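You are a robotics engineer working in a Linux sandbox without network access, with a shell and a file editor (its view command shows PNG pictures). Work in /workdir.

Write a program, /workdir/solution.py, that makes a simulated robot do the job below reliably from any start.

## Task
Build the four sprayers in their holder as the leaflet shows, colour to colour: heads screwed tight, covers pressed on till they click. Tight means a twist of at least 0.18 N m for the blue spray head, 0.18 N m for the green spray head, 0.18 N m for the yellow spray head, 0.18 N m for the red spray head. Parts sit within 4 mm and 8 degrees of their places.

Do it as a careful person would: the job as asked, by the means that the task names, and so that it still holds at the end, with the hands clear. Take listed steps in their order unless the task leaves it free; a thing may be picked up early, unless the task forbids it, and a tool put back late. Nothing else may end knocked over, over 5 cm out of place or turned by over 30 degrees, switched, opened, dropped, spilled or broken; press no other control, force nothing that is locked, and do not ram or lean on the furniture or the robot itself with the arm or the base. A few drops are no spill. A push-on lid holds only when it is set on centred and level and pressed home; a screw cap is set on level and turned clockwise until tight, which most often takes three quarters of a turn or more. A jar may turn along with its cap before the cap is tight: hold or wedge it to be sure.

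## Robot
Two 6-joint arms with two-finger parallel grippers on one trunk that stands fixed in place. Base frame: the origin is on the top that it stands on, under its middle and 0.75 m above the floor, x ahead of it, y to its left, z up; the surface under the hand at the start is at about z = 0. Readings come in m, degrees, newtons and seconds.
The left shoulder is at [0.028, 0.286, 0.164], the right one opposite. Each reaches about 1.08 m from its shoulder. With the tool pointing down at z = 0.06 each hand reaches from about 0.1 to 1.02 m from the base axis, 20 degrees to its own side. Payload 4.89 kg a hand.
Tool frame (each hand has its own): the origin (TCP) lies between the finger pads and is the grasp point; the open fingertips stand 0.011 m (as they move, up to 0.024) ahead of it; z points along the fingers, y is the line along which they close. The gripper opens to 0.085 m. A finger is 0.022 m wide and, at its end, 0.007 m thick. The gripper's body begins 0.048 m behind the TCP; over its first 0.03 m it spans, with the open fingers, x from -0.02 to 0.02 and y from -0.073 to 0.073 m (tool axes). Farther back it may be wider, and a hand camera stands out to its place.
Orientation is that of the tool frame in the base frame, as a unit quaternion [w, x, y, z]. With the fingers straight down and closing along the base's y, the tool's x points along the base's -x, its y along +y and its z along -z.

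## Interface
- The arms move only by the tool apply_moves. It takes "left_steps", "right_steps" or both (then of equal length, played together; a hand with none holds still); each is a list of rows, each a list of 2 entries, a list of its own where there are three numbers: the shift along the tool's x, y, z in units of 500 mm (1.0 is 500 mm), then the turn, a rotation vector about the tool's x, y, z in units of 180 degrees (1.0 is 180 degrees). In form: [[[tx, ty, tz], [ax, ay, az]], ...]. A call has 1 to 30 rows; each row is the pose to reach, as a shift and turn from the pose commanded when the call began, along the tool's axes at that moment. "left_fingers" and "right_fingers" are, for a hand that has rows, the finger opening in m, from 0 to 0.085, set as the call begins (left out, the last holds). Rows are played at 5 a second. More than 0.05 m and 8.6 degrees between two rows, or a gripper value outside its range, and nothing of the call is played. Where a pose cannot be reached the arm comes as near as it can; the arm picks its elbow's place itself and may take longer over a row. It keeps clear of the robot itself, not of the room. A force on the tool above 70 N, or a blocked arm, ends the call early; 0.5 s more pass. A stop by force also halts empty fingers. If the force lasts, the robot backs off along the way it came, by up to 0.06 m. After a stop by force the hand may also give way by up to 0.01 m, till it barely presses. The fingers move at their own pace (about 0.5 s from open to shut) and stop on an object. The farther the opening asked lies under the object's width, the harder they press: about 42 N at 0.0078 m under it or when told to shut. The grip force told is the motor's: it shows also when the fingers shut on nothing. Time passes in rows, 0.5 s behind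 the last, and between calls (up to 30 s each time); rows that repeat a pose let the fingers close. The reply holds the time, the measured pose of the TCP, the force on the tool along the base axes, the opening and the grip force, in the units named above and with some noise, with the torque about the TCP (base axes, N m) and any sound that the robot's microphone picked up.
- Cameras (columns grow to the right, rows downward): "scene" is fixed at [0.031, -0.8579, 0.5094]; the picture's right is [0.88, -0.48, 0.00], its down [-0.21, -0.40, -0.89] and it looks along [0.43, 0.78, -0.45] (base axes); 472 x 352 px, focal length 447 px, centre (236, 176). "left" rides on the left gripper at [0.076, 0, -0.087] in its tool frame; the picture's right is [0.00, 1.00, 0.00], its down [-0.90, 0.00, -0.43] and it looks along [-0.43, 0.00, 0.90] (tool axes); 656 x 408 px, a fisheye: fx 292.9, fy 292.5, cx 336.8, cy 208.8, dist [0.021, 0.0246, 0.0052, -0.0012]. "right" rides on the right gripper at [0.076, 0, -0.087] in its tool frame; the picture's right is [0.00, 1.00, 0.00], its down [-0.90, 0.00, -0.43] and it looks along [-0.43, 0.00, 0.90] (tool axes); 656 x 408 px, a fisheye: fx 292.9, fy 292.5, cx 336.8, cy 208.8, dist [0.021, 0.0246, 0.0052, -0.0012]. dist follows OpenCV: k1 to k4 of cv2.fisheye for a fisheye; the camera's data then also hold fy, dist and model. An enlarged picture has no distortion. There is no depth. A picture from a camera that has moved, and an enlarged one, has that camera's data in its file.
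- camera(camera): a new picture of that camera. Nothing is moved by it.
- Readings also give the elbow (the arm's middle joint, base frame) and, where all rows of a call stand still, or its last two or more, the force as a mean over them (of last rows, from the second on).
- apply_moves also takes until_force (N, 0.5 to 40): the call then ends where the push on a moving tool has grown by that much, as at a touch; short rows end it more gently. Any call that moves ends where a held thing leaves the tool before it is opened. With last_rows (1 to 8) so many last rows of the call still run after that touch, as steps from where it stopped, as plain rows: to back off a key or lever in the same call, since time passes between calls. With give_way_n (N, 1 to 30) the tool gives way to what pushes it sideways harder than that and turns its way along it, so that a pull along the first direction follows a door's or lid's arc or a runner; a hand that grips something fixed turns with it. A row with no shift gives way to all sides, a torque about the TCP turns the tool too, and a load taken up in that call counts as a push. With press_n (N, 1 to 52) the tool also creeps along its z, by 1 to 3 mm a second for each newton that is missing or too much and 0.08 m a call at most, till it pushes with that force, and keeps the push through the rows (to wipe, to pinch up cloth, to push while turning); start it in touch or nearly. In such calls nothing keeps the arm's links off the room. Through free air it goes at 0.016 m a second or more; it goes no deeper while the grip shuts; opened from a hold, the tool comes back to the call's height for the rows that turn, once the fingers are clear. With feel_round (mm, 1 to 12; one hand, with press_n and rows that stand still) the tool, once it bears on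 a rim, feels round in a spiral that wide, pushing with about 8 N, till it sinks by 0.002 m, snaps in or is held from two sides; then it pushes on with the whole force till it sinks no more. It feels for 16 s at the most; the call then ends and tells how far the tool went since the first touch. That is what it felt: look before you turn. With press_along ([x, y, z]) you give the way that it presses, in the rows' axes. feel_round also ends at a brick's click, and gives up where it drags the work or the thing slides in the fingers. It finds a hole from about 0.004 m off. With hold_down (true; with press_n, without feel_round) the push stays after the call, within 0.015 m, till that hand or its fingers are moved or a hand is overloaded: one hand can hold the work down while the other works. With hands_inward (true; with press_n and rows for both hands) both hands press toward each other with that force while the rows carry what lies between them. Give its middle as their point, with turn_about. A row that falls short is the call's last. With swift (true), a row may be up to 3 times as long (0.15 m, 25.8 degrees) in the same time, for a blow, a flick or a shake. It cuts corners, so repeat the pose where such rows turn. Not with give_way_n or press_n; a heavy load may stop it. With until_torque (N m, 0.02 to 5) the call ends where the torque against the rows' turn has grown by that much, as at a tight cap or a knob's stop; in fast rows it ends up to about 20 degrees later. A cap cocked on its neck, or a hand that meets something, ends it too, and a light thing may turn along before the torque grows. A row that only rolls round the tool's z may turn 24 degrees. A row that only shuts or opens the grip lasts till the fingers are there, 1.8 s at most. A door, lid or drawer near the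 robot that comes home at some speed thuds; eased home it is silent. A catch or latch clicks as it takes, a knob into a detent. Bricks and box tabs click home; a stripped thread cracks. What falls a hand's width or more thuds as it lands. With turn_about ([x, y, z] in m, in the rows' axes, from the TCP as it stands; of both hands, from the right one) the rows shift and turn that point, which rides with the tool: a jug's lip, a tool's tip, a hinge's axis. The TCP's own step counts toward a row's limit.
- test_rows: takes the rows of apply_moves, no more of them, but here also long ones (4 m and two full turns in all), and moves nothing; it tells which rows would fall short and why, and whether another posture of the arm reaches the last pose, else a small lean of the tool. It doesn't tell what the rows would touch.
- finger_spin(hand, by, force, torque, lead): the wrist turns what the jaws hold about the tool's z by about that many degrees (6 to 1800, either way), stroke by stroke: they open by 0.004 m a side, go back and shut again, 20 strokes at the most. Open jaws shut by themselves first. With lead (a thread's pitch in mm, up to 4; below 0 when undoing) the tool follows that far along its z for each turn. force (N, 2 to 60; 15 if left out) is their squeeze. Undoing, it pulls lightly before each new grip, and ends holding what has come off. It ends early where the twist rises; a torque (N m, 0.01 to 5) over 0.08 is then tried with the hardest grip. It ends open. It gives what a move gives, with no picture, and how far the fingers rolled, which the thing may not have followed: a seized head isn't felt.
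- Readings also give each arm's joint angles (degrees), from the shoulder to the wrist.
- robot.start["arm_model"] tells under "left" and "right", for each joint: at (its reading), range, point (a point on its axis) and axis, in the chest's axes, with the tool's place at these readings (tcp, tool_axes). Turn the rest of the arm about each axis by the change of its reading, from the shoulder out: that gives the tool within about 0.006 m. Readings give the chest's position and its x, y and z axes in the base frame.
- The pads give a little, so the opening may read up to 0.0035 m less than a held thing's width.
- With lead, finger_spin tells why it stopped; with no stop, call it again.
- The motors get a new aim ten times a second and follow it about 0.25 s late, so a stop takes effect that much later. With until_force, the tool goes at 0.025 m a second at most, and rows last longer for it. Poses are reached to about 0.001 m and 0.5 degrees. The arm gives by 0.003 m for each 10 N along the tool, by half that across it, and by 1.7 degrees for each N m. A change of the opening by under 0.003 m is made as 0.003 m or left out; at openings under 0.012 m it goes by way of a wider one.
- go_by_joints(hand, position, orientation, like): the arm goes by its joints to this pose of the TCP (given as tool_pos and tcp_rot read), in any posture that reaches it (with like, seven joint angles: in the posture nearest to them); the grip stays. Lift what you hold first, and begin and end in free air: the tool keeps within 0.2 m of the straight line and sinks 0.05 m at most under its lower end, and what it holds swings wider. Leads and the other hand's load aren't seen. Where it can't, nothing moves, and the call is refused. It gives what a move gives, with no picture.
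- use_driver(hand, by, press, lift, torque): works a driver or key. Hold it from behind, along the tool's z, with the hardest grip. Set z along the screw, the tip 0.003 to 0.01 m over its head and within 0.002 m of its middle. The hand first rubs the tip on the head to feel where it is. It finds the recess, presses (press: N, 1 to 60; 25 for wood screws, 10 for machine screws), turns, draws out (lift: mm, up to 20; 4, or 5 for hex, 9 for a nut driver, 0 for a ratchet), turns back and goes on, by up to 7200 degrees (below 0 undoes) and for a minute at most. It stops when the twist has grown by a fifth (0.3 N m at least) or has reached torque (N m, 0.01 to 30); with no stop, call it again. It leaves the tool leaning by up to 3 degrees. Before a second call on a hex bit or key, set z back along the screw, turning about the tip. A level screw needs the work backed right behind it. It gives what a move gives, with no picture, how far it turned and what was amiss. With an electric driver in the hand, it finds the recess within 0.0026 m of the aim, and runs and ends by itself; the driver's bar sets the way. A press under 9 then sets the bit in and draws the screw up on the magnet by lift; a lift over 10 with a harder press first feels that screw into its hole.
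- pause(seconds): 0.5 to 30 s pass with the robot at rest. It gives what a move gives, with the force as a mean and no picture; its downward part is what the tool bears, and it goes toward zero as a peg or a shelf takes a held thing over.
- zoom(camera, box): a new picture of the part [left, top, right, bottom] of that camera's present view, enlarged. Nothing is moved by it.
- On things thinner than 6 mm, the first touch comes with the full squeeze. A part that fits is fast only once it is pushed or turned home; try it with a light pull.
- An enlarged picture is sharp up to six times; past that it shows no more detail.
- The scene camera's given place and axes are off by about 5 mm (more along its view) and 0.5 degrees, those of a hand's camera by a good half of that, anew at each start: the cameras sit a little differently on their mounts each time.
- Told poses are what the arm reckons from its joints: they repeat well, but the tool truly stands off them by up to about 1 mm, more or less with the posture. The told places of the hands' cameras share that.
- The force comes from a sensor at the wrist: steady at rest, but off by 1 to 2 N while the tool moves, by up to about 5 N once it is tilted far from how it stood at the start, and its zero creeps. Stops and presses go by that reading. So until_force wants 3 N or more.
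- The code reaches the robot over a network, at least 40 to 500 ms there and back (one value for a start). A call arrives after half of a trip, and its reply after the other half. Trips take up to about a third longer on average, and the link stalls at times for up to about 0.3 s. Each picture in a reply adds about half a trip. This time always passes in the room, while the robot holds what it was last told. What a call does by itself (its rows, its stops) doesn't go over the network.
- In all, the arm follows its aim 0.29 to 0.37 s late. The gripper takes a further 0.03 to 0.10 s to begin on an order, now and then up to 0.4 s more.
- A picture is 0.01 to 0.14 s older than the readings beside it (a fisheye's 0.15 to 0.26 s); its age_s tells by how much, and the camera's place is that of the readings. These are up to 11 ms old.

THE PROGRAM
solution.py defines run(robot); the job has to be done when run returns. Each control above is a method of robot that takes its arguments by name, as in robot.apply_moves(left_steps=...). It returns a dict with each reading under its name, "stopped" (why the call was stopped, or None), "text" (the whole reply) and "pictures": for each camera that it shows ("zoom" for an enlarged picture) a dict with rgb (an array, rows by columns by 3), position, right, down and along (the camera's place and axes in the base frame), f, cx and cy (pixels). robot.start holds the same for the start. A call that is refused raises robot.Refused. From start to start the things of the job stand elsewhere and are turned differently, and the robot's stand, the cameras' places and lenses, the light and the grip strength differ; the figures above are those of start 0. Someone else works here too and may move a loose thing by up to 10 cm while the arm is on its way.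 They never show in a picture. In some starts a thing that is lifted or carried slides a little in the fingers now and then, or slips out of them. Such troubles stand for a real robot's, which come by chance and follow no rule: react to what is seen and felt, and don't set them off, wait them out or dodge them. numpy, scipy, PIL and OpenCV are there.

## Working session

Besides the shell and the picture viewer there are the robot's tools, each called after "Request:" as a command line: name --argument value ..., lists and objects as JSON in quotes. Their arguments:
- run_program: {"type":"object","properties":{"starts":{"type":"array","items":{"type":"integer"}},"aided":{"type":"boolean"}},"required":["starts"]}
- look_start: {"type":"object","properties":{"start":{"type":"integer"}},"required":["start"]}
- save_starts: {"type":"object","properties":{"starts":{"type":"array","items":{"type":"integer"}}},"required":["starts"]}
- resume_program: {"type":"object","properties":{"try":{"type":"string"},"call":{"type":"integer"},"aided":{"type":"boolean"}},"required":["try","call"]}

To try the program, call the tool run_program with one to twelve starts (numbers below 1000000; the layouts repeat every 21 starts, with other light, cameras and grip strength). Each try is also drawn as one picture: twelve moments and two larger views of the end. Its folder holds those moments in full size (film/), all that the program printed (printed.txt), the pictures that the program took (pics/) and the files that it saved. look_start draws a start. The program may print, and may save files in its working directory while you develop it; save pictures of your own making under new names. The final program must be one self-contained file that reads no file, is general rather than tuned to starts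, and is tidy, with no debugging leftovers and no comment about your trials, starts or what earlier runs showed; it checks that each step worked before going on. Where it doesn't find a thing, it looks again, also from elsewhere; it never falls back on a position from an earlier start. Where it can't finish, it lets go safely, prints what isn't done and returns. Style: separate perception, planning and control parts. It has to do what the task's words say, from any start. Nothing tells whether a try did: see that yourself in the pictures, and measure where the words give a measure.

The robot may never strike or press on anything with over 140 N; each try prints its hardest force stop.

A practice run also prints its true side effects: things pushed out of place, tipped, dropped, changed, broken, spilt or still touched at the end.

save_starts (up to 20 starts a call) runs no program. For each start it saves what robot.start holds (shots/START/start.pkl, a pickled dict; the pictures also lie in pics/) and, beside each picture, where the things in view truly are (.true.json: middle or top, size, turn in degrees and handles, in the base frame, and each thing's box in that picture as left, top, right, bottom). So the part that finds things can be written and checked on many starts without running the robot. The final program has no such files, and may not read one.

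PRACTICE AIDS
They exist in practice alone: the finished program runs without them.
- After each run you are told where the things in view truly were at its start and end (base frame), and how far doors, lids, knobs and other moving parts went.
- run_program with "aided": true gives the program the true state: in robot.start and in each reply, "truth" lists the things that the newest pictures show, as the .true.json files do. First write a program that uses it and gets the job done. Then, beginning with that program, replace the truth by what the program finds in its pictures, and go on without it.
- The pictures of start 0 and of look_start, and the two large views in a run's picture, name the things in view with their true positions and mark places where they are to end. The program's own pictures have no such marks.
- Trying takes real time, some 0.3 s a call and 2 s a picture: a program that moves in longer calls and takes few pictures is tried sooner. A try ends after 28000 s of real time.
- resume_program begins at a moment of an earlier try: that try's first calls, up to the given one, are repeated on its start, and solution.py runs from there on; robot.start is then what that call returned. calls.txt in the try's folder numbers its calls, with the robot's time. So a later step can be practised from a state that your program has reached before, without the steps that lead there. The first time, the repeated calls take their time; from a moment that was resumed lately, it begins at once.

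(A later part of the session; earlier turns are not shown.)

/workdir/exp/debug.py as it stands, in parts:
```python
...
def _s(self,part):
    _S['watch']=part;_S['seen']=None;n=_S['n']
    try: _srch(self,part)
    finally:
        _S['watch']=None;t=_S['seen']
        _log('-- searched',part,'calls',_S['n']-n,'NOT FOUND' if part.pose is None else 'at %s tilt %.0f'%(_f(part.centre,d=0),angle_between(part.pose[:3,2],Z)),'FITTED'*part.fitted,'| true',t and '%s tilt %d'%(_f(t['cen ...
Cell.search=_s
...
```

Request:
run_program --starts '[34,37,38,39,40,28,35,36]' --aided true

```text
start 34: the program ran to its end; ended at 1384 s after 633 calls; force stops 0; side effects: none; picture: runs/042_start34/film.png
truly, at the start (base frame, m): blue label bottle middle [0.405, 0.077, 0.073], turned 17.0 degrees; blue neck ring middle [0.224, 0.013, 0.006], turned -167.0 degrees; dip tube middle [0.217, -0.23, 0.083], turned -90.0 degrees; green label bottle middle [0.275, 0.507, 0.073], turned -178.0 degrees; green neck ring middle [0.048, -0.192, 0.006], turned -70.0 degrees; dip tube middle [0.286, -0.23, 0.083], turned -90.0 degrees; yellow label bottle middle [0.163, -0.096, 0.073], turned 175.0 degrees; yellow neck ring middle [0.101, 0.115, 0.006], turned 67.0 degrees; dip tube middle [0.353, -0.23, 0.083], turned -90.0 degrees; red label bottle middle [0.381, 0.254, 0.073], turned 1.0 degrees; red neck ring middle [0.325, -0.326, 0.006], turned -25.0 degrees; dip tube middle [0.422, -0.23, 0.083], turned -90.0 degrees; blue spray head middle [0.514, 0.366, 0.029], turned -107.0 degrees; blue pump cover middle [0.231, 0.343, 0.008], turned 17.0 degrees; green spray head middle [0.406, 0.172, 0.029], turned -153.0 degrees; green pump cover middle [0.059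, 0.228, 0.008], turned -80.0 degrees
truly, at the end (base frame, m): blue label bottle middle [0.295, 0.245, 0.079], turned 90.0 degrees; blue neck ring middle [0.296, 0.245, 0.128], turned -165.0 degrees; green label bottle middle [0.295, 0.135, 0.079], turned 88.0 degrees; green neck ring middle [0.295, 0.135, 0.128], turned -28.0 degrees; dip tube middle [0.296, 0.025, 0.091], turned -79.0 degrees; yellow label bottle middle [0.295, 0.025, 0.079], turned -92.0 degrees; yellow neck ring middle [0.296, 0.026, 0.128], turned 53.0 degrees; dip tube middle [0.296, 0.135, 0.091], turned -79.0 degrees; red label bottle middle [0.295, -0.085, 0.079], turned -92.0 degrees; red neck ring middle [0.296, -0.084, 0.128], turned -3.0 degrees; dip tube middle [0.49, -0.14, 0.008], turned 75.0 degrees; blue spray head middle [0.514, 0.366, 0.029], turned -107.0 degrees; blue pump cover middle [0.231, 0.343, 0.008], turned 17.0 degrees; green spray head middle [0.295, 0.124, 0.163], turned -90.0 degrees; green pump cover middle [0.295, 0.131, 0.189], turned -90.0 degrees; yellow spray head middle [0.295, 0.014, 0.163], turned -92.0 degrees
Setback: the red neck ring is no longer where it was.
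Setback: the red neck ring has slipped.
Setback: the yellow neck ring was dropped.
Setback: the green neck ring was dropped.
Setback: the blue neck ring was dropped.
Setback: the dip tube was dropped.
Leaving the blue sprayer: no hand can get at its dip tube.
Setback: the yellow spray head was dropped.
Setback: the green spray head was dropped.
Setback: the red pump cover was dropped.
Setback: the green pump cover was dropped.
Not fitted: blue dip tube, blue spray head, blue pump cover.
calls 633 cpu 86

start 37: the program ran to its end; ended at 2664 s after 1401 calls; force stops 0; side effects: sp ring green is still touched; picture: runs/042_start37/film.png
truly, at the start (base frame, m): blue label bottle middle [0.403, -0.073, 0.073], turned -41.0 degrees; blue neck ring middle [0.148, -0.15, 0.006], turned -58.0 degrees; dip tube middle [0.217, -0.33, 0.083], turned -90.0 degrees; green label bottle middle [0.35, 0.23, 0.073], turned -65.0 degrees; green neck ring middle [0.396, -0.197, 0.006], turned 103.0 degrees; dip tube middle [0.286, -0.33, 0.083], turned -90.0 degrees; yellow label bottle middle [0.261, -0.424, 0.073], turned -103.0 degrees; yellow neck ring middle [0.207, -0.049, 0.006], turned -168.0 degrees; dip tube middle [0.353, -0.33, 0.083], turned -90.0 degrees; red label bottle middle [0.412, 0.017, 0.073], turned 150.0 degrees; red neck ring middle [0.147, -0.236, 0.006], turned -123.0 degrees; dip tube middle [0.422, -0.33, 0.083], turned -90.0 degrees; blue spray head middle [0.205, 0.047, 0.029], turned 82.0 degrees; blue pump cover middle [0.137, -0.055, 0.008], turned -55.0 degrees; green spray head middle [0.063, 0.166, 0.029], turned -23.0 degrees; green pump cover middle [0.046, -0.078, 0.008], turned -176.0 degrees
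truly, at the end (base frame, m): blue label bottle middle [0.295, 0.144, 0.079], turned -90.0 degrees; blue neck ring middle [0.148, -0.15, 0.006], turned -58.0 degrees; dip tube middle [0.217, -0.33, 0.083], turned -147.0 degrees; green label bottle middle [0.297, 0.037, 0.079], turned -96.0 degrees; green neck ring middle [0.294, 0.036, 0.17], turned 22.0 degrees; dip tube middle [0.286, -0.33, 0.083], turned -90.0 degrees; yellow label bottle middle [0.295, -0.075, 0.079], turned 90.0 degrees; yellow neck ring middle [0.296, -0.074, 0.128], turned 83.0 degrees; dip tube middle [0.353, -0.33, 0.083], turned -90.0 degrees; red label bottle middle [0.296, -0.185, 0.079], turned 90.0 degrees; red neck ring middle [0.296, -0.184, 0.128], turned -55.0 degrees; dip tube middle [0.422, -0.33, 0.083], turned -90.0 degrees; blue spray head middle [0.205, 0.047, 0.029], turned 82.0 degrees; blue pump cover middle [0.137, -0.055, 0.008], turned -55.0 degrees; green spray head middle [0.063, 0.166, 0.029], turned -23.0 degrees; green pump cover middle [0.046, -0.078, 0.008], turned -176.0 degrees
Setback: the yellow bottle was dropped.
Setback: the yellow bottle is not held as it was taken.
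Setback: the green bottle is no longer where it was.
Setback: the red neck ring was dropped.
Setback: the yellow neck ring was dropped.
Setback: the yellow neck ring is no longer where it was.
Setback: the green neck ring was dropped.
Setback: the green neck ring does not go onto its seat.
Setback: the green neck ring does not go onto its seat.
Setback: the green neck ring does not go onto its seat.
Setback: the green neck ring does not go onto its seat.
Setback: the green neck ring does not go onto its seat.
Setback: the green neck ring does not go onto its seat.
Setback: the green neck ring does not go onto its seat.
Setback: the green neck ring does not go onto its seat.
Setback: the green neck ring does not go onto its seat.
Setback: the green neck ring does not go onto its seat.
Setback: the green neck ring does not go onto its seat.
Setback: the green neck ring does not go onto its seat.
Setback: the green neck ring does not go onto its seat.
Setback: the green neck ring does not go onto its seat.
Setback: the green neck ring does not go onto its seat.
CUT
calls 1401 cpu 88

start 38: the program ran to its end; ended at 1610 s after 695 calls; force stops 0; side effects: none; picture: runs/042_start38/film.png
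truly, at the start (base frame, m): blue label bottle middle [0.454, -0.078, 0.073], turned 172.0 degrees; blue neck ring middle [0.266, -0.174, 0.006], turned 17.0 degrees; dip tube middle [0.267, -0.38, 0.083], turned -90.0 degrees; green label bottle middle [0.145, 0.106, 0.073], turned -58.0 degrees; green neck ring middle [0.475, -0.204, 0.006], turned -90.0 degrees; dip tube middle [0.336, -0.38, 0.083], turned -90.0 degrees; yellow label bottle middle [0.4, -0.471, 0.073], turned -166.0 degrees; yellow neck ring middle [0.231, -0.095, 0.006], turned -123.0 degrees; dip tube middle [0.403, -0.38, 0.083], turned -90.0 degrees; red label bottle middle [0.411, -0.233, 0.073], turned 86.0 degrees; red neck ring middle [0.261, -0.279, 0.006], turned -149.0 degrees; dip tube middle [0.472, -0.381, 0.083], turned -90.0 degrees; blue spray head middle [0.407, 0.401, 0.029], turned -160.0 degrees; blue pump cover middle [0.463, 0.098, 0.008], turned -177.0 degrees; green spray head middle [0.149, 0.25, 0.029], turned -78.0 degrees; green pump cover middle [0.307, 0.323, 0.008], turned 171.0 degrees
truly, at the end (base frame, m): blue label bottle middle [0.344, 0.095, 0.079], turned -90.0 degrees; blue neck ring middle [0.345, 0.095, 0.128], turned 52.0 degrees; green label bottle middle [0.344, -0.014, 0.079], turned -90.0 degrees; green neck ring middle [0.344, -0.015, 0.128], turned -144.0 degrees; dip tube middle [0.322, -0.377, 0.011], turned -41.0 degrees; yellow label bottle middle [0.345, -0.125, 0.079], turned -92.0 degrees; yellow neck ring middle [0.345, -0.125, 0.128], turned -124.0 degrees; red label bottle middle [0.345, -0.235, 0.079], turned 88.0 degrees; red neck ring middle [0.345, -0.235, 0.128], turned -107.0 degrees; dip tube middle [0.343, -0.014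, 0.091], turned -41.0 degrees; blue spray head middle [0.407, 0.401, 0.029], turned -160.0 degrees; blue pump cover middle [0.472, 0.096, 0.008], turned 178.0 degrees; green spray head middle [0.066, -0.046, 0.035], turned -129.0 degrees; green pump cover middle [0.311, 0.323, 0.008], turned 171.0 degrees; yellow spray head middle [0.344, -0.136, 0.163], turned -93.0 degrees; yellow pump cover middle [0.2, -0.099, 0.014], turned -150.0 degrees
Setback: the blue bottle was dropped.
Setback: the green neck ring was dropped.
Setback: the blue neck ring was dropped.
Setback: the dip tube was dropped.
Setback: the dip tube was dropped.
Setback: the dip tube has slipped.
Leaving the blue sprayer: no hand can get at its dip tube.
Setback: the red spray head was dropped.
Setback: the right arm finds no free way.
Setback: the yellow spray head was dropped.
Setback: the red spray head has slipped.
While clearing the right hand: the red spray head has slipped.
Setback: the right arm finds no free way.
Setback: the right arm finds no free way.
Setback: the right arm finds no free way.
Setback: the green spray head was dropped.
Leaving the green sprayer: no hand can get at its spray head.
Setback: the red pump cover was dropped.
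Setback: the yellow pump cover was dropped.
Setback: the yellow pump cover has slipped.
Not fitted: blue dip tube, blue spray head, green spray head, blue pump cover, green pump cover, yellow pump cover.
calls 695 cpu 132

start 39: the program ran to its end; ended at 2677 s after 1381 calls; force stops 0; side effects: none; picture: runs/042_start39/film.png
truly, at the start (base frame, m): blue label bottle middle [0.418, -0.046, 0.073], turned 124.0 degrees; blue neck ring middle [0.268, 0.04, 0.006], turned -135.0 degrees; dip tube middle [0.267, -0.33, 0.083], turned -90.0 degrees; green label bottle middle [0.458, 0.11, 0.073], turned 53.0 degrees; green neck ring middle [0.166, -0.339, 0.006], turned 13.0 degrees; dip tube middle [0.336, -0.329, 0.083], turned -91.0 degrees; yellow label bottle middle [0.583, -0.37, 0.073], turned 162.0 degrees; yellow neck ring middle [0.198, -0.272, 0.006], turned -158.0 degrees; dip tube middle [0.403, -0.33, 0.083], turned -90.0 degrees; red label bottle middle [0.245, -0.151, 0.073], turned -99.0 degrees; red neck ring middle [0.151, -0.166, 0.006], turned 35.0 degrees; dip tube middle [0.472, -0.33, 0.083], turned -90.0 degrees; blue spray head middle [0.43, 0.2, 0.029], turned -157.0 degrees; blue pump cover middle [0.253, 0.104, 0.008], turned 5.0 degrees; green spray head middle [0.138, 0.045, 0.029], turned -99.0 degrees; green pump cover middle [0.283, 0.419, 0.008], turned 75.0 degrees
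truly, at the end (base frame, m): blue label bottle middle [0.345, 0.145, 0.079], turned 88.0 degrees; blue neck ring middle [0.346, 0.146, 0.128], turned 155.0 degrees; dip tube middle [0.345, -0.185, 0.091], turned -77.0 degrees; green label bottle middle [0.345, 0.035, 0.079], turned 88.0 degrees; green neck ring middle [0.346, 0.035, 0.128], turned 59.0 degrees; dip tube middle [0.345, 0.145, 0.091], turned -56.0 degrees; yellow label bottle middle [0.346, -0.074, 0.079], turned -90.0 degrees; yellow neck ring middle [0.347, -0.074, 0.128], turned -83.0 degrees; dip tube middle [0.345, 0.035, 0.091], turned -38.0 degrees; red label bottle middle [0.345, -0.185, 0.079], turned -92.0 degrees; red neck ring middle [0.346, -0.185, 0.128], turned 55.0 degrees; dip tube middle [0.346, -0.074, 0.091], turned -53.0 degrees; blue spray head middle [0.346, 0.134, 0.163], turned -87.0 degrees; blue pump cover middle [0.278, 0.137, 0.008], turned -87.0 degrees; green spray head middle [0.345, 0.024, 0.163], turned -88.0 degrees; green pump cover middle [0.345, 0.031, 0.189], turned 92.0 degrees
Setback: the yellow bottle was dropped.
Setback: the blue bottle was dropped.
Setback: the yellow neck ring was dropped.
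Setback: the green neck ring was dropped.
Setback: the dip tube was dropped.
Setback: the yellow spray head was dropped.
Setback: the blue spray head is no longer where it was.
Setback: the blue spray head was dropped.
Setback: the red pump cover was dropped.
Setback: the yellow pump cover was dropped.
Setback: the yellow pump cover does not go onto its seat.
Setback: the yellow pump cover does not go onto its seat.
Setback: the yellow pump cover does not go onto its seat.
Setback: the yellow pump cover does not go onto its seat.
Setback: the yellow pump cover does not go onto its seat.
Setback: the yellow pump cover does not go onto its seat.
Setback: the yellow pump cover does not go onto its seat.
Setback: the yellow pump cover does not go onto its seat.
Setback: the blue pump cover was dropped.
Not fitted: blue pump cover, yellow pump cover.
calls 1381 cpu 110

start 40: the program ran to its end; ended at 1887 s after 912 calls; force stops 0; side effects: none; picture: runs/042_start40/film.png
truly, at the start (base frame, m): blue label bottle middle [0.415, 0.03, 0.073], turned 116.0 degrees; blue neck ring middle [0.414, -0.087, 0.006], turned 120.0 degrees; dip tube middle [0.267, -0.18, 0.083], turned -90.0 degrees; green label bottle middle [0.433, 0.263, 0.073], turned -98.0 degrees; green neck ring middle [0.179, 0.16, 0.006], turned -57.0 degrees; dip tube middle [0.336, -0.18, 0.083], turned -90.0 degrees; yellow label bottle middle [0.548, -0.201, 0.073], turned 8.0 degrees; yellow neck ring middle [0.268, 0.098, 0.006], turned 17.0 degrees; dip tube middle [0.403, -0.18, 0.083], turned -90.0 degrees; red label bottle middle [0.418, 0.18, 0.073], turned -31.0 degrees; red neck ring middle [0.319, -0.304, 0.006], turned 111.0 degrees; dip tube middle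 [0.472, -0.18, 0.083], turned -90.0 degrees; blue spray head middle [0.336, 0.517, 0.031], turned -120.0 degrees; blue pump cover middle [0.168, 0.564, 0.008], turned 151.0 degrees; green spray head middle [0.232, 0.339, 0.029], turned -85.0 degrees; green pump cover middle [0.22, -0.028, 0.008], turned 59.0 degrees
truly, at the end (base frame, m): blue label bottle middle [0.344, 0.294, 0.079], turned 90.0 degrees; blue neck ring middle [0.345, 0.294, 0.128], turned -162.0 degrees; dip tube middle [0.345, -0.036, 0.091], turned -73.0 degrees; green label bottle middle [0.344, 0.184, 0.079], turned -90.0 degrees; green neck ring middle [0.345, 0.185, 0.128], turned -120.0 degrees; dip tube middle [0.385, 0.122, 0.041], turned -99.0 degrees; yellow label bottle middle [0.344, 0.074, 0.079], turned 90.0 degrees; yellow neck ring middle [0.345, 0.073, 0.128], turned 3.0 degrees; dip tube middle [0.344, 0.074, 0.091], turned 37.0 degrees; red label bottle middle [0.345, -0.035, 0.079], turned -92.0 degrees; red neck ring middle [0.344, -0.034, 0.128], turned 178.0 degrees; dip tube middle [0.393, 0.15, 0.008], turned 6.0 degrees; blue spray head middle [0.336, 0.517, 0.031], turned -120.0 degrees; blue pump cover middle [0.168, 0.564, 0.008], turned 151.0 degrees; green spray head middle [0.232, 0.339, 0.029], turned -85.0 degrees; green pump cover middle [0.22, -0.028, 0.008], turned 59.0 degrees
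Setback: the red neck ring was dropped.
Setback: the yellow neck ring was dropped.
Setback: the green neck ring was dropped.
Setback: the dip tube was dropped.
Setback: the way to the dip tube is no longer free.
Setback: the fingers did not close on the dip tube as they should.
Setback: the dip tube has slipped.
Setback: the dip tube was dropped.
Setback: the dip tube has slipped.
Setback: the fingers did not close on the dip tube as they should.
Setback: the dip tube was dropped.
Setback: the fingers did not close on the dip tube as they should.
Setback: the fingers did not close on the dip tube as they should.
Setback: the fingers met something on their way to the dip tube.
Setback: the way to the dip tube is no longer free.
Leaving the green and the blue sprayer: no hand can get at its dip tube.
Setback: the yellow spray head was dropped.
Setback: the red pump cover was dropped.
Setback: the yellow pump cover was dropped.
Setback: the yellow pump cover does not go onto its seat.
Setback: the yellow pump cover does not go onto its seat.
Setback: the yellow pump cover does not go onto its seat.
Not fitted: blue dip tube, green dip tube, blue spray head, green spray head, blue pump cover, green pump cover, yellow pump cover.
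calls 912 cpu 204

start 28: the program ran to its end; ended at 1702 s after 860 calls; force stops 0; side effects: sp bottle blue on the floor; picture: runs/042_start28/film.png
truly, at the start (base frame, m): blue label bottle middle [0.359, 0.114, 0.073], turned -91.0 degrees; blue neck ring middle [0.052, -0.264, 0.006], turned 10.0 degrees; dip tube middle [0.217, -0.33, 0.083], turned -90.0 degrees; green label bottle middle [0.413, 0.236, 0.073], turned 92.0 degrees; green neck ring middle [0.153, -0.141, 0.006], turned 96.0 degrees; dip tube middle [0.286, -0.33, 0.083], turned -90.0 degrees; yellow label bottle middle [0.136, -0.033, 0.073], turned -35.0 degrees; yellow neck ring middle [0.229, -0.168, 0.006], turned 52.0 degrees; dip tube middle [0.353, -0.33, 0.083], turned -90.0 degrees; red label bottle middle [0.39, -0.036, 0.073], turned 91.0 degrees; red neck ring middle [0.365, -0.213, 0.006], turned 118.0 degrees; dip tube middle [0.422, -0.33, 0.083], turned -90.0 degrees; blue spray head middle [0.327, 0.304, 0.037], turned 85.0 degrees; blue pump cover middle [0.341, 0.214, 0.008], turned 161.0 degrees; green spray head middle [0.212, 0.258, 0.036], turned 98.0 degrees; green pump cover middle [0.097, 0.126, 0.008], turned -157.0 degrees
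truly, at the end (base frame, m): blue label bottle middle [-1.068, 0.465, -0.722], turned -101.0 degrees; blue neck ring middle [0.052, -0.264, 0.006], turned 10.0 degrees; green label bottle middle [0.295, 0.035, 0.079], turned 88.0 degrees; green neck ring middle [0.295, 0.034, 0.128], turned 98.0 degrees; yellow label bottle middle [0.295, -0.075, 0.079], turned -92.0 degrees; yellow neck ring middle [0.296, -0.075, 0.128], turned 101.0 degrees; dip tube middle [0.304, -0.346, 0.011], turned 11.0 degrees; red label bottle middle [0.295, -0.185, 0.079], turned 88.0 degrees; red neck ring middle [0.296, -0.186, 0.128], turned -162.0 degrees; dip tube middle [0.295, 0.035, 0.091], turned -34.0 degrees; blue spray head middle [0.327, 0.304, 0.037], turned 85.0 degrees; blue pump cover middle [0.341, 0.214, 0.008], turned 161.0 degrees; green spray head middle [0.295, 0.024, 0.163], turned -89.0 degrees; green pump cover middle [0.295, 0.031, 0.189], turned 90.0 degrees; yellow spray head middle [0.295, -0.086, 0.163], turned -89.0 degrees; yellow pump cover middle [0.295, -0.079, 0.189], turned -89.0 degrees
Setback: the yellow bottle was dropped.
Setback: the green bottle was dropped.
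Setback: the blue bottle was dropped.
Leaving the blue sprayer: its bottle is nowhere to be seen.
Setback: the yellow neck ring was dropped.
Setback: the green neck ring was dropped.
Setback: the dip tube was dropped.
Setback: the right arm finds no free way.
Setback: the fingers did not close on the dip tube as they should.
Setback: the fingers did not close on the dip tube as they should.
Setback: the fingers did not close on the dip tube as they should.
Setback: the dip tube was dropped.
Setback: the dip tube was dropped.
Setback: the dip tube is no longer where it was.
Setback: the yellow spray head was dropped.
Setback: the green spray head was dropped.
Setback: the red pump cover was dropped.
Not fitted: blue bottle, blue neck ring, blue dip tube, blue spray head, blue pump cover.
calls 860 cpu 164

start 35: the program ran to its end; ended at 852 s after 254 calls; force stops 0; side effects: none; picture: runs/042_start35/film.png
truly, at the start (base frame, m): blue label bottle middle [0.612, -0.38, 0.073], turned -161.0 degrees; blue neck ring middle [0.23, -0.037, 0.006], turned 3.0 degrees; dip tube middle [0.267, -0.38, 0.083], turned -90.0 degrees; green label bottle middle [0.556, 0.29, 0.073], turned -87.0 degrees; green neck ring middle [0.292, -0.47, 0.006], turned -153.0 degrees; dip tube middle [0.336, -0.38, 0.083], turned -90.0 degrees; yellow label bottle middle [0.417, -0.166, 0.073], turned -50.0 degrees; yellow neck ring middle [0.164, -0.377, 0.006], turned 162.0 degrees; dip tube middle [0.403, -0.38, 0.083], turned -90.0 degrees; red label bottle middle [0.444, -0.026, 0.073], turned -104.0 degrees; red neck ring middle [0.278, -0.215, 0.006], turned 66.0 degrees; dip tube middle [0.472, -0.381, 0.083], turned -90.0 degrees; blue spray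 head middle [0.172, 0.275, 0.029], turned 174.0 degrees; blue pump cover middle [0.238, 0.111, 0.008], turned -123.0 degrees; green spray head middle [0.433, 0.377, 0.029], turned -74.0 degrees; green pump cover middle [0.155, 0.048, 0.008], turned 87.0 degrees
truly, at the end (base frame, m): blue label bottle middle [0.345, 0.095, 0.079], turned -90.0 degrees; blue neck ring middle [0.345, 0.095, 0.128], turned 16.0 degrees; dip tube middle [0.297, -0.519, 0.008], turned 74.0 degrees; green label bottle middle [0.345, -0.015, 0.079], turned -90.0 degrees; green neck ring middle [0.345, -0.015, 0.128], turned 161.0 degrees; dip tube middle [0.336, -0.38, 0.083], turned -90.0 degrees; yellow label bottle middle [0.346, -0.124, 0.079], turned -90.0 degrees; yellow neck ring middle [0.164, -0.377, 0.006], turned 162.0 degrees; dip tube middle [0.403, -0.38, 0.083], turned -90.0 degrees; red label bottle middle [0.345, -0.234, 0.079], turned -90.0 degrees; red neck ring middle [0.345, -0.235, 0.128], turned 134.0 degrees; dip tube middle [0.472, -0.381, 0.083], turned -90.0 degrees; blue spray head middle [0.172, 0.275, 0.029], turned 174.0 degrees; blue pump cover middle [0.238, 0.111, 0.008], turned -123.0 degrees; green spray head middle [0.433, 0.377, 0.029], turned -74.0 degrees; green pump cover middle [0.155, 0.048, 0.008], turned 87.0 degrees
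Setback: the red neck ring was dropped.
Setback: the blue neck ring was dropped.
Setback: the dip tube has slipped.
Setback: the right arm fell short.
Setback: the right arm fell short.
Setback: the right arm fell short.
Setback: the right arm fell short.
Setback: the right arm fell short.
Setback: the right arm fell short.
Setback: the right arm fell short.
Setback: the right arm fell short.
Setback: the right arm fell short.
Setback: the right arm fell short.
Setback: the right arm fell short.
Setback: the right arm fell short.
Setback: the right arm fell short.
Setback: the right arm fell short.
Setback: the right arm fell short.
Setback: the right arm fell short.
Setback: the right arm fell short.
Setback: the right arm fell short.
Setback: the right arm fell short.
Setback: the right arm fell short.
Setback: the right arm fell short.
Not fitted: yellow neck ring, blue dip tube, green dip tube, yellow dip tube, red dip tube, blue spray head, green spray head, yellow spray head, red spray head, blue pump cover, green pump cover, yellow pump cover, red pump cover.
calls 254 cpu 369

start 36: the program ran to its end; ended at 1401 s after 661 calls; force stops 0; side effects: none; picture: runs/042_start36/film.png
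truly, at the start (base frame, m): blue label bottle middle [0.325, -0.248, 0.073], turned -140.0 degrees; blue neck ring middle [0.318, -0.169, 0.006], turned 96.0 degrees; dip tube middle [0.167, -0.33, 0.083], turned -90.0 degrees; green label bottle middle [0.354, 0.139, 0.073], turned 8.0 degrees; green neck ring middle [0.254, -0.41, 0.006], turned 146.0 degrees; dip tube middle [0.236, -0.33, 0.083], turned -90.0 degrees; yellow label bottle middle [0.346, -0.009, 0.073], turned 53.0 degrees; yellow neck ring middle [0.118, -0.031, 0.006], turned 22.0 degrees; dip tube middle [0.303, -0.33, 0.083], turned -90.0 degrees; red label bottle middle [0.352, -0.096, 0.073], turned 142.0 degrees; red neck ring middle [0.324, -0.41, 0.006], turned 98.0 degrees; dip tube middle [0.372, -0.33, 0.083], turned -90.0 degrees; blue spray head middle [0.205, 0.423, 0.029], turned 62.0 degrees; blue pump cover middle [-0.019, 0.223, 0.008], turned -119.0 degrees; green spray head middle [0.176, 0.212, 0.03], turned 165.0 degrees; green pump cover middle [0.364, 0.227, 0.008], turned 138.0 degrees
truly, at the end (base frame, m): blue label bottle middle [0.246, 0.144, 0.079], turned -90.0 degrees; blue neck ring middle [0.245, 0.145, 0.128], turned 107.0 degrees; green label bottle middle [0.245, 0.035, 0.079], turned 90.0 degrees; green neck ring middle [0.245, 0.034, 0.128], turned 162.0 degrees; dip tube middle [0.246, -0.184, 0.091], turned -84.0 degrees; yellow label bottle middle [0.246, -0.075, 0.079], turned 90.0 degrees; yellow neck ring middle [0.245, -0.075, 0.128], turned 42.0 degrees; dip tube middle [0.5, -0.339, 0.008], turned -87.0 degrees; red label bottle middle [0.246, -0.185, 0.079], turned 90.0 degrees; red neck ring middle [0.246, -0.184, 0.128], turned 124.0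 degrees; dip tube middle [0.246, -0.074, 0.091], turned -34.0 degrees; blue spray head middle [0.205, 0.423, 0.029], turned 62.0 degrees; blue pump cover middle [-0.019, 0.223, 0.008], turned -119.0 degrees; green spray head middle [0.176, 0.212, 0.03], turned 165.0 degrees; green pump cover middle [0.368, 0.225, 0.008], turned 137.0 degrees; yellow spray head middle [0.462, 0.274, 0.029], turned 96.0 degrees
Setback: the yellow bottle was dropped.
Setback: the red neck ring was dropped.
Setback: the yellow neck ring was dropped.
Setback: the blue neck ring was dropped.
Setback: the dip tube was dropped.
Setback: the fingers met something on their way to the dip tube.
Setback: the fingers did not close on the dip tube as they should.
Setback: the fingers did not close on the dip tube as they should.
Setback: the dip tube was dropped.
Setback: the fingers did not close on the dip tube as they should.
Setback: the fingers did not close on the dip tube as they should.
Setback: the fingers met something on their way to the dip tube.
Setback: the fingers did not close on the dip tube as they should.
Setback: the fingers met something on their way to the dip tube.
Setback: the fingers did not close on the dip tube as they should.
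Setback: the fingers met something on their way to the dip tube.
Setback: the fingers did not close on the dip tube as they should.
Setback: the fingers did not close on the dip tube as they should.
Setback: the right arm was stopped: stopped in row 30 (right hand): the arm was blocked (upper arm on something outside); the commanded pose is now the measured one.
Setback: the right arm was stopped: stopped in row 5 (right hand): the arm was blocked (upper arm on something outside); the commanded pose is now the measured one.
While clearing the right hand: the right arm was stopped: stopped in row 3 (right hand): the arm was blocked (upper arm on something outside); the commanded pose is now the measured one.
While clearing the right hand: the right arm was stopped: stopped in row 2 (right hand): the arm was blocked (upper arm on something outside); the commanded pose is now the measured one.
Setback: the dip tube is no longer where it was.
Setback: the dip tube is no longer where it was.
Setback: the right arm was stopped: stopped in row 5 (right hand): the arm was blocked (upper arm on something outside); the commanded pose is now the measured one.
Setback: the dip tube is no longer where it was.
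Not fitted: blue dip tube, green dip tube, blue spray head, green spray head, yellow spray head, red spray head, blue pump cover, green pump cover, yellow pump cover, red pump cover.
calls 661 cpu 191
```

```bash
cd /workdir; for s in 34 37 38 39 40 28 35 36; do echo "#### $s"; grep -E "^-- (DROP|searched|flipped)|GIVE UP|TROUBLE" runs/042_start$s/log.txt | grep -v "was dropped" | uniq -c | sed -e 's/^ *1 //' -e 's/neck //;s/spray //;s/pump //;s/searched/  S/;s/dip //;s/ w 0$//' | cut -c1-135 | head -34; done
```

```text
#### 34
--   S tube calls 4 at [216 -230 83] tilt 0  | true None
!! TROUBLE the red ring is no longer where it was
--   S red ring calls 5 at [245 -299 5] tilt 0  | true [245 -300 6] tilt 0
!! TROUBLE the red ring has slipped
--   S red ring calls 5 at [307 -384 5] tilt 0  | true [308 -384 6] tilt 0
-- DROP yellow ring from [145 96 94] height 88 
--   S yellow ring calls 6 at [148 96 5] tilt 0  | true [148 96 6] tilt 0
-- DROP green ring from [186 -26 59] height 53 
--   S green ring calls 6 at [183 -24 6] tilt 0  | true [183 -25 6] tilt 0
-- DROP blue ring from [190 24 51] height 45 
--   S blue ring calls 6 at [193 54 6] tilt 0  | true [193 54 6] tilt 0
-- DROP tube from [422 -131 120] height 45 thud
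--   S tube calls 8 at [490 -139 8] tilt 86  | true [490 -140 8] tilt 86
!! GIVE UP ['blue'] no hand can get at its tube
-- DROP yellow head from [357 345 74] height 45 
--   S yellow head calls 4 at [362 339 29] tilt 0  | true None
-- DROP green head from [427 77 117] height 88 thud
--   S green head calls 6 at [427 77 29] tilt 0  | true [426 76 29] tilt 0
-- DROP red cover from [231 46 224] height 216 thud
--   S red cover calls 6 at [231 46 8] tilt 0  | true None
-- DROP green cover from [92 230 51] height 44 
--   S green cover calls 5 at [83 231 8] tilt 0  | true [82 230 8] tilt 0
#### 37
-- DROP yellow bottle from [259 -423 165] height 92 
--   S yellow bottle calls 5 at [259 -423 73] tilt 0  | true [259 -423 73] tilt 0
!! TROUBLE the yellow bottle is not held as it was taken
--   S yellow bottle calls 4 at [575 308 28] tilt 90  | true [575 308 28] tilt 90
!! TROUBLE the green bottle is no longer where it was
--   S green bottle calls 5 at [326 282 37] tilt 94  | true [326 285 37] tilt 87
-- DROP red ring from [215 -254 51] height 45 
--   S red ring calls 5 at [215 -253 5] tilt 0  | true [215 -253 6] tilt 0
-- DROP yellow ring from [193 -28 99] height 94 thud
--   S yellow ring calls 6 at [193 -28 5] tilt 0  | true [194 -29 6] tilt 0
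!! TROUBLE the yellow ring is no longer where it was
--   S yellow ring calls 6 at [139 26 6] tilt 0  | true [140 26 6] tilt 0
-- DROP green ring from [407 -161 51] height 45 
--   S green ring calls 5 at [407 -161 6] tilt 0  | true [406 -161 6] tilt 0
     15 !! TROUBLE the green ring does not go onto its seat
#### 38
-- DROP blue bottle from [424 94 139] height 66 
--   S blue bottle calls 5 at [413 94 73] tilt 0  | true [415 93 73] tilt 0
-- DROP green ring from [393 -85 159] height 154 thud
--   S green ring calls 5 at [496 -95 6] tilt 0  | true [497 -95 6] tilt 0
-- DROP blue ring from [242 -152 50] height 44 
--   S blue ring calls 5 at [242 -150 6] tilt 0  | true [242 -150 6] tilt 0
-- DROP tube from [383 -161 252] height 176 thud, thud
--   S tube calls 4 at [484 -163 8] tilt 85  | true [484 -161 8] tilt 86
-- DROP tube from [363 -361 150] height 75 thud
--   S tube calls 4 at [322 -377 9] tilt 85  | true [484 -161 8] tilt 86
!! TROUBLE the tube has slipped
--   S tube calls 5 at [163 -241 8] tilt 86  | true [164 -240 8] tilt 86
!! GIVE UP ['blue'] no hand can get at its tube
-- DROP red head from [252 136 205] height 174 thud
--   S red head calls 4 at [260 315 27] tilt 123  | true None
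!! TROUBLE the right arm finds no free way
-- DROP yellow head from [542 281 199] height 168 thudthud
--   S yellow head calls 8 at [307 175 16] tilt 100  | true None
!! TROUBLE the red head has slipped
--   S red head calls 5 at [-12 86 17] tilt 96  | true None
      3 !! TROUBLE the right arm finds no free way
-- DROP green head from [155 214 82] height 53 
--   S green head calls 21 at [65 -47 34] tilt 78  | true [66 -46 35] tilt 76
--   S red head calls 5 at [211 -56 29] tilt 180  | true None
!! GIVE UP ['green'] no hand can get at its head
-- DROP red cover from [264 -351 92] height 84 
--   S red cover calls 5 at [233 -279 13] tilt 90  | true None
-- DROP yellow cover from [284 -143 259] height 251 thud
--   S yellow cover calls 4 at [273 -138 13] tilt 90  | true None
!! TROUBLE the yellow cover has slipped
--   S yellow cover calls 6 at [251 -99 13] tilt 90  | true None
#### 39
-- DROP yellow bottle from [387 -99 257] height 184 thud
--   S yellow bottle calls 4 at [388 -95 109] tilt 5  | true [388 -95 111] tilt 4
--   S yellow ring calls 5 at [198 -272 5] tilt 0  | true [198 -272 6] tilt 0
-- DROP blue bottle from [432 62 157] height 84 
--   S blue bottle calls 8 at [431 62 73] tilt 0  | true [431 62 73] tilt 0
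-- DROP yellow ring from [289 -165 171] height 166 thud
--   S yellow ring calls 5 at [228 -173 5] tilt 0  | true [228 -172 6] tilt 0
-- DROP green ring from [235 -39 124] height 118 thud
--   S green ring calls 6 at [235 -34 5] tilt 0  | true [235 -34 6] tilt 0
-- DROP tube from [401 201 252] height 176 thud, thud
--   S tube calls 8 at [399 225 9] tilt 86  | true [400 224 12] tilt 82
-- DROP yellow head from [274 -43 175] height 146 thud, thud
--   S yellow head calls 11 at [32 -160 16] tilt 100  | true None
!! TROUBLE the blue head is no longer where it was
--   S blue head calls 4 at [419 197 29] tilt 0  | true [419 197 30] tilt 3
-- DROP blue head from [440 191 88] height 60 
--   S blue head calls 4 at [470 186 16] tilt 100  | true [471 187 15] tilt 100
-- DROP red cover from [409 -161 178] height 171 thud
--   S red cover calls 4 at [405 -162 8] tilt 0  | true None
-- DROP yellow cover from [289 -93 259] height 251 thud
--   S yellow cover calls 5 at [219 -106 8] tilt 0  | true None
      8 !! TROUBLE the yellow cover does not go onto its seat
-- DROP blue cover from [283 138 226] height 218 thud
--   S blue cover calls 5 at [277 137 8] tilt 0  | true [278 137 8] tilt 0
#### 40
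-- DROP red ring from [350 -56 249] height 243 thud
--   S red ring calls 6 at [378 -110 6] tilt 0  | true [378 -110 6] tilt 180
-- DROP yellow ring from [270 101 139] height 134 thud
--   S yellow ring calls 5 at [270 100 5] tilt 0  | true [270 101 6] tilt 0
-- DROP green ring from [295 140 153] height 147 thud
--   S green ring calls 5 at [254 138 5] tilt 0  | true [254 138 6] tilt 0
-- DROP tube from [190 -190 137] height 62 thud
--   S tube calls 8 at [152 -206 8] tilt 85  | true [151 -206 8] tilt 86
!! TROUBLE the way to the tube is no longer free
!! TROUBLE the fingers did not close on the tube as they should
--   S tube calls 5 at [169 -205 8] tilt 85  | true [169 -205 8] tilt 86
!! TROUBLE the tube has slipped
--   S tube calls 7 at [144 -167 8] tilt 85  | true [143 -168 8] tilt 86
-- DROP tube from [402 132 252] height 176 thud, thud
--   S tube calls 4 at [416 96 8] tilt 85  | true [416 95 8] tilt 86
!! TROUBLE the tube has slipped
--   S tube calls 4 at [416 94 8] tilt 85  | true [416 94 8] tilt 86
!! TROUBLE the fingers did not close on the tube as they should
--   S tube calls 4 at [393 151 9] tilt 86  | true [393 150 8] tilt 86
-- DROP tube from [412 117 220] height 145 thud
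--   S tube calls 58 NOT FOUND  | true [393 150 8] tilt 86
!! TROUBLE the fingers did not close on the tube as they should
--   S tube calls 6 at [112 -145 9] tilt 86  | true [393 150 8] tilt 86
!! TROUBLE the fingers did not close on the tube as they should
--   S tube calls 5 at [100 -136 8] tilt 86  | true [393 150 8] tilt 86
!! TROUBLE the fingers met something on their way to the tube
--   S tube calls 5 at [99 -135 8] tilt 86  | true [393 150 8] tilt 86
!! TROUBLE the way to the tube is no longer free
!! GIVE UP ['green', 'blue'] no hand can get at its tube
-- DROP yellow head from [487 302 80] height 50 
--   S yellow head calls 4 at [429 364 16] tilt 100  | true None
-- DROP red cover from [146 180 53] height 45 
--   S red cover calls 5 at [146 178 8] tilt 0  | true None
-- DROP yellow cover from [286 179 168] height 160 thud
#### 28
--   S tube calls 5 at [216 -331 83] tilt 0  | true None
-- DROP yellow bottle from [149 -31 119] height 46 
--   S yellow bottle calls 5 at [191 35 22] tilt 90  | true [190 36 22] tilt 90
-- DROP green bottle from [426 169 121] height 48 
--   S green bottle calls 5 at [426 169 73] tilt 0  | true [426 168 73] tilt 0
-- DROP blue bottle from [328 131 140] height 67  w 24
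--   S blue bottle calls 62 NOT FOUND  | true [329 -339 393] tilt 12
!! GIVE UP ['blue'] its bottle is nowhere to be seen
-- DROP yellow ring from [198 -114 52] height 46 
--   S yellow ring calls 5 at [199 -118 5] tilt 0  | true [198 -117 6] tilt 0
-- DROP green ring from [162 36 65] height 59 
--   S green ring calls 5 at [162 36 6] tilt 0  | true [162 36 6] tilt 0
-- DROP tube from [260 -223 252] height 177 thud
--   S tube calls 21 at [76 -254 9] tilt 85  | true [76 -254 8] tilt 86
!! TROUBLE the right arm finds no free way
!! TROUBLE the fingers did not close on the tube as they should
--   S tube calls 4 at [42 -210 8] tilt 85  | true [43 -210 8] tilt 86
!! TROUBLE the fingers did not close on the tube as they should
--   S tube calls 5 at [33 -191 8] tilt 85  | true [34 -192 8] tilt 86
!! TROUBLE the fingers did not close on the tube as they should
--   S tube calls 5 at [5 -185 9] tilt 85  | true [5 -185 8] tilt 86
-- DROP tube from [432 -275 141] height 66 
--   S tube calls 4 at [425 -233 8] tilt 85  | true [425 -232 8] tilt 86
-- DROP tube from [395 -218 121] height 45 
--   S tube calls 5 at [304 -347 8] tilt 86  | true [425 -232 8] tilt 86
!! TROUBLE the tube is no longer where it was
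--   S tube calls 4 at [132 -140 8] tilt 85  | true [133 -139 8] tilt 86
-- DROP yellow head from [394 150 74] height 45 
--   S yellow head calls 4 at [401 148 29] tilt 0  | true None
-- DROP green head from [248 207 98] height 66 
--   S green head calls 5 at [179 229 16] tilt 100  | true [179 229 16] tilt 98
-- DROP red cover from [133 259 63] height 55 snap
--   S red cover calls 4 at [123 261 8] tilt 0  | true None
#### 35
-- DROP red ring from [258 -207 64] height 58 
--   S red ring calls 6 at [239 -206 5] tilt 0  | true [239 -206 6] tilt 0
-- DROP blue ring from [277 165 72] height 66 
--   S blue ring calls 4 at [277 165 6] tilt 0  | true [277 164 6] tilt 0
!! TROUBLE the tube has slipped
--   S tube calls 4 at [297 -519 8] tilt 85  | true [297 -519 8] tilt 86
     21 !! TROUBLE the right arm fell short
#### 36
--   S tube calls 53 NOT FOUND  | true None
-- DROP yellow bottle from [345 -21 120] height 47 
--   S yellow bottle calls 6 at [346 -22 73] tilt 0  | true [346 -21 73] tilt 0
-- DROP red ring from [273 -181 216] height 210 
--   S red ring calls 5 at [390 -245 21] tilt 90  | true [389 -244 20] tilt 90
-- DROP yellow ring from [122 -63 71] height 65 
--   S yellow ring calls 6 at [132 -73 5] tilt 0  | true [131 -73 6] tilt 0
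-- DROP blue ring from [298 143 189] height 183 thud
--   S blue ring calls 4 at [383 107 5] tilt 0  | true [383 107 6] tilt 180
-- DROP tube from [395 35 121] height 45 
--   S tube calls 61 NOT FOUND  | true [390 -1 8] tilt 86
!! TROUBLE the fingers met something on their way to the tube
--   S tube calls 6 at [390 -1 7] tilt 86  | true [390 -1 8] tilt 86
!! TROUBLE the fingers did not close on the tube as they should
--   S tube calls 5 at [392 18 7] tilt 86  | true [391 17 8] tilt 86
!! TROUBLE the fingers did not close on the tube as they should
--   S tube calls 5 at [344 69 7] tilt 86  | true [344 68 8] tilt 86
-- DROP tube from [343 134 82] height 50 
--   S tube calls 5 at [333 122 8] tilt 85  | true [334 122 8] tilt 86
!! TROUBLE the fingers did not close on the tube as they should
--   S tube calls 5 at [323 169 8] tilt 85  | true [324 168 8] tilt 86
!! TROUBLE the fingers did not close on the tube as they should
--   S tube calls 5 at [321 187 8] tilt 85  | true [321 187 8] tilt 86
!! TROUBLE the fingers met something on their way to the tube
--   S tube calls 4 at [321 187 8] tilt 85  | true [321 187 8] tilt 86
!! TROUBLE the fingers did not close on the tube as they should
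--   S tube calls 4 at [308 217 11] tilt 93  | true [307 217 12] tilt 89
!! TROUBLE the fingers met something on their way to the tube
--   S tube calls 5 at [307 217 8] tilt 86  | true [307 217 12] tilt 89
!! TROUBLE the fingers did not close on the tube as they should
--   S tube calls 4 at [354 251 20] tilt 98  | true [353 250 22] tilt 99
!! TROUBLE the fingers met something on their way to the tube
--   S tube calls 4 at [353 251 25] tilt 104  | true [354 251 22] tilt 99
!! TROUBLE the fingers did not close on the tube as they should
```

```bash
cd /workdir; grep -n -B14 -m3 "did not close" runs/042_start40/log.txt | cut -c1-200 | head -60; echo; grep -h -B30 "did not close" runs/042_start{28,36}/log.txt | grep -E "^-- pick|fingers=0 |did not" | cut -c1-190 | head -50
```

```text
398-  #244 zoom left
399-     fit dip tube 50/62 moved [-1.7 -1.1 -0.0] [-6.7 2.3 -0.0] ERR [-1.4 -1.6 -4.7] yaw 0.0 tilt 80.7/86
400-!! TROUBLE the way to the dip tube is no longer free
401-  #245 t593 l 5  [68.3 -226.2 205.2] yaw 24.0 F [1.0 0.1 -2.4] Tz -0.02 w 31.7 0 q 120   
402-== advance dip tube ['yellow', 'green', 'blue'] after call 245 cpu 135
403--- pick dip tube [150 -208 3] left cost 9.0 slant 31 w 12 open 32 release 32 to [345.0 75.0 16.1]
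404-  #246 t601 l 26 fingers=0.032 [101.6 -227.8 102.9] yaw -136.4 F [0.6 -0.1 -1.4] Tz 0.02 w 31.7 0 q -49   
405-  #247 t603 l 4 fingers=0.032 [71.2 -234.8 63.1] yaw -156.9 F [0.2 0.4 -2.4] Tz -0.02 w 31.7 0 q -66   
406-  #248 zoom left
407-     fit dip tube 22/23 moved [1.4 0.1 -0.0] [1.8 -4.5 0.4] ERR [0.4 -0.8 0.6] yaw 0.0 tilt 85.5/86
408-  #249 t604 l 1  [71.2 -234.8 63.2] yaw -156.9 F [0.2 0.2 -2.6] Tz -0.01 w 31.7 0 q -66   
409-  #250 t606 l 7 force=5 [72.8 -236.5 35.5] yaw -156.9 F [0.5 0.3 -1.6] Tz -0.01 w 31.7 0 q -66   
410-  #251 t607 l 1 fingers=0 [72.9 -236.4 35.6] yaw -156.8 F [0.4 -0.2 -1.9] Tz 0.03 w 0.0 24 q -66   
411-  #252 t609 l 1 fingers=0.032 [72.9 -236.4 35.5] yaw -156.8 F [0.4 -0.4 -1.7] Tz 0.05 w 31.9 0 q -66   
412:!! TROUBLE the fingers did not close on the dip tube as they should
--
494-   detect 2 views: dip tube [416 94 8] t85
495--- searched dip tube calls 4 at [416 94 8] tilt 85  | true [416 94 8] tilt 86
496-== advance dip tube ['yellow', 'green', 'blue'] after call 302 cpu 144
497--- pick dip tube [416 94 8] left cost 6.5 slant 55 w 12 open 32 release 32 to [345.0 75.0 16.1]
498-  #303 t720 l 18 fingers=0.032 [468.2 -107.5 114.0] yaw -75.4 F [-1.0 0.3 2.1] Tz -0.06 w 31.9 0 q -16   
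499-  #304 zoom left
500-     fit dip tube 47/48 moved [0.3 -0.5 -0.0] [2.2 0.8 0.2] ERR [-0.4 -0.4 2.7] yaw 0.0 tilt 87.4/86
501-  #305 t721 l 4  [439.7 5.9 59.0] yaw -75.1 F [-1.4 0.4 1.4] Tz -0.10 w 31.9 0 q -18   
502-  #306 zoom left
503-     fit dip tube 43/45 moved [-0.2 0.2 -0.0] [0.3 -1.2 0.1] ERR [-0.5 -0.3 2.7] yaw 0.0 tilt 87.4/86
504-  #307 t723 l 1  [437.9 5.2 59.1] yaw -75.1 F [-1.0 0.5 1.5] Tz -0.06 w 31.9 0 q -17   
505-  #308 t725 l 8 force=5 [438.7 5.4 27.7] yaw -75.2 F [-0.9 0.8 1.8] Tz -0.03 w 31.9 0 q -17   
506-  #309 t726 l 1 fingers=0 [438.9 5.3 27.8] yaw -75.1 F [-1.2 0.7 1.7] Tz -0.06 w 0.0 24 q -17   
507-  #310 t728 l 1 fingers=0.032 [438.9 5.3 27.8] yaw -75.1 F [-1.2 0.8 1.5] Tz -0.06 w 31.9 0 q -17   
508:!! TROUBLE the fingers did not close on the dip tube as they should
--
640-== advance dip tube ['yellow', 'green', 'blue'] after call 382 cpu 176
641--- pick dip tube [134 -169 -8] left cost 9.6 slant 33 w 12 open 32 release 32 to [345.0 75.0 16.1]
642-  #383 t869 r 15  [193.9 -760.2 623.5] yaw 179.9 F [0.0 -0.5 -0.8] Tz 0.02 w 61.9 0 q 90   
643-  #384 t874 l 22 fingers=0.032 [256.3 -108.0 311.2] yaw -8.2 F [0.4 0.1 -0.4] Tz 0.03 w 31.9 0 q 57   
644-  #385 t878 l 13 fingers=0.032 [5.9 -255.3 172.1] yaw -106.4 F [0.9 0.1 -1.7] Tz 0.03 w 31.9 0 q -5   
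645-  #386 zoom left
646-     fit dip tube 39/43 moved [0.1 1.8 -0.0] [7.5 -4.4 -3.6] ERR [-4.1 1.2 -6.9] yaw 0.0 tilt 78.8/86
647-  #387 t880 l 4  [76.6 -225.9 57.8] yaw -114.8 F [0.3 -0.4 -2.3] Tz 0.06 w 31.9 0 q -13   
648-  #388 zoom left
649-     fit dip tube 15/23 moved [1.2 0.7 -0.0] [4.9 -3.1 -2.8] ERR [0.1 0.9 -0.7] yaw 0.0 tilt 84.6/86
650-  #389 t881 l 1  [76.4 -226.1 56.4] yaw -115.0 F [-0.2 -0.1 -2.5] Tz 0.02 w 31.9 0 q -13   
651-  #390 t883 l 6 force=5 [87.4 -231.0 33.9] yaw -115.0 F [1.0 0.0 -1.8] Tz 0.04 w 31.9 0 q -14   
652-  #391 t884 l 1 fingers=0 [87.5 -231.0 33.8] yaw -115.0 F [-0.1 0.0 -2.1] Tz 0.01 w 0.0 24 q -14   
653-  #392 t885 l 1 fingers=0.032 [87.5 -231.0 33.8] yaw -115.0 F [-0.1 -0.1 -2.3] Tz 0.02 w 31.9 0 q -14   
654:!! TROUBLE the fingers did not close on the dip tube as they should

-- pick dip tube [76 -254 9] right cost 6.8 slant 60 w 12 open 32 release 32 to [296.3 -184.1 16.1]
-- pick dip tube [76 -254 9] right cost 9.6 slant 47 w 12 open 32 release 32 to [296.3 -184.1 16.1]
  #375 t737 r 1 fingers=0 [16.6 -191.7 33.5] yaw -50.0 F [0.5 2.6 3.4] Tz -0.24 w 0.0 28 q 162   
!! TROUBLE the fingers did not close on the dip tube as they should
-- pick dip tube [42 -210 8] left cost 8.6 slant 44 w 12 open 32 release 32 to [296.3 -184.1 16.1]
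  #387 t761 l 1 fingers=0 [114.4 -256.3 33.6] yaw -50.1 F [-0.4 -1.9 4.1] Tz -0.19 w 0.0 31 q -2   
!! TROUBLE the fingers did not close on the dip tube as they should
-- pick dip tube [33 -191 8] left cost 8.4 slant 38 w 12 open 32 release 32 to [296.3 -184.1 16.1]
  #402 t789 l 1 fingers=0 [103.7 -240.2 32.4] yaw -40.4 F [-0.9 -2.3 3.3] Tz -0.26 w 0.0 31 q 14   
!! TROUBLE the fingers did not close on the dip tube as they should
-- pick dip tube [390 -1 7] left cost 8.6 slant 36 w 12 open 32 release 32 to [245.5 34.9 16.2]
  #396 t887 l 1 fingers=0 [359.6 -74.8 33.9] yaw 67.5 F [-0.7 -0.1 -0.5] Tz -0.01 w 0.0 24 q 128 row 1 (left hand): the held thing left the tool  
!! TROUBLE the fingers did not close on the dip tube as they should
-- pick dip tube [392 18 7] left cost 8.6 slant 36 w 12 open 32 release 32 to [245.5 34.9 16.2]
  #411 t918 l 1 fingers=0 [366.4 -63.7 31.6] yaw -107.3 F [-0.6 0.5 -1.0] Tz -0.02 w 0.0 24 q -45   
!! TROUBLE the fingers did not close on the dip tube as they should
  #431 t959 r 2 fingers=0 [381.8 55.6 158.6] yaw -45.0 F [-0.4 -0.2 -0.6] Tz 0.01 w 0.0 22 q 89   
-- pick dip tube [333 122 8] right cost 8.5 slant 38 w 12 open 32 release 32 to [245.5 34.9 16.2]
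  #445 t984 r 1 fingers=0 [379.3 48.2 32.3] yaw -54.4 F [-2.5 -1.5 -1.2] Tz -0.25 w 0.0 24 q 77   
!! TROUBLE the fingers did not close on the dip tube as they should
-- pick dip tube [323 169 8] right cost 7.2 slant 47 w 12 open 32 release 32 to [245.5 34.9 16.2]
  #459 t1007 r 1 fingers=0 [362.7 87.7 29.4] yaw -61.3 F [-3.4 -1.9 -2.3] Tz -0.41 w 0.0 24 q 87   
!! TROUBLE the fingers did not close on the dip tube as they should
-- pick dip tube [321 187 8] left cost 7.6 slant 45 w 12 open 32 release 32 to [245.5 34.9 16.2]
  #484 t1053 l 1 fingers=0 [360.1 106.8 30.6] yaw -63.6 F [-0.6 -1.8 -0.9] Tz -0.09 w 0.0 24 q -16   NOTE the right upper arm leant on something, up to 17 N
!! TROUBLE the fingers did not close on the dip tube as they should
-- pick dip tube [307 217 8] left cost 6.5 slant 57 w 12 open 32 release 32 to [245.5 34.9 16.2]
  #510 t1102 l 1 fingers=0 [344.0 132.2 25.6] yaw -64.5 F [-1.6 -1.1 -1.1] Tz -0.18 w 0.0 25 q 1   
!! TROUBLE the fingers did not close on the dip tube as they should
-- pick dip tube [353 251 25] right cost 4.2 slant 4 w 5 open 25 release 25 to [545.2 -497.6 2.5]
  #532 t1155 r 1 fingers=0 [349.6 247.0 46.4] yaw 51.0 F [-0.2 0.1 -0.3] Tz 0.01 w 0.0 24 q 5   
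!! TROUBLE the fingers did not close on the dip tube as they should
-- pick dip tube [353 250 22] right cost 4.8 slant 16 w 5 open 25 release 25 to [545.2 -497.6 2.5]
  #546 t1180 r 1 fingers=0 [363.9 264.2 50.2] yaw 51.6 F [-0.7 -0.3 -0.7] Tz -0.01 w 0.0 24 q 4   
!! TROUBLE the fingers did not close on the dip tube as they should
```

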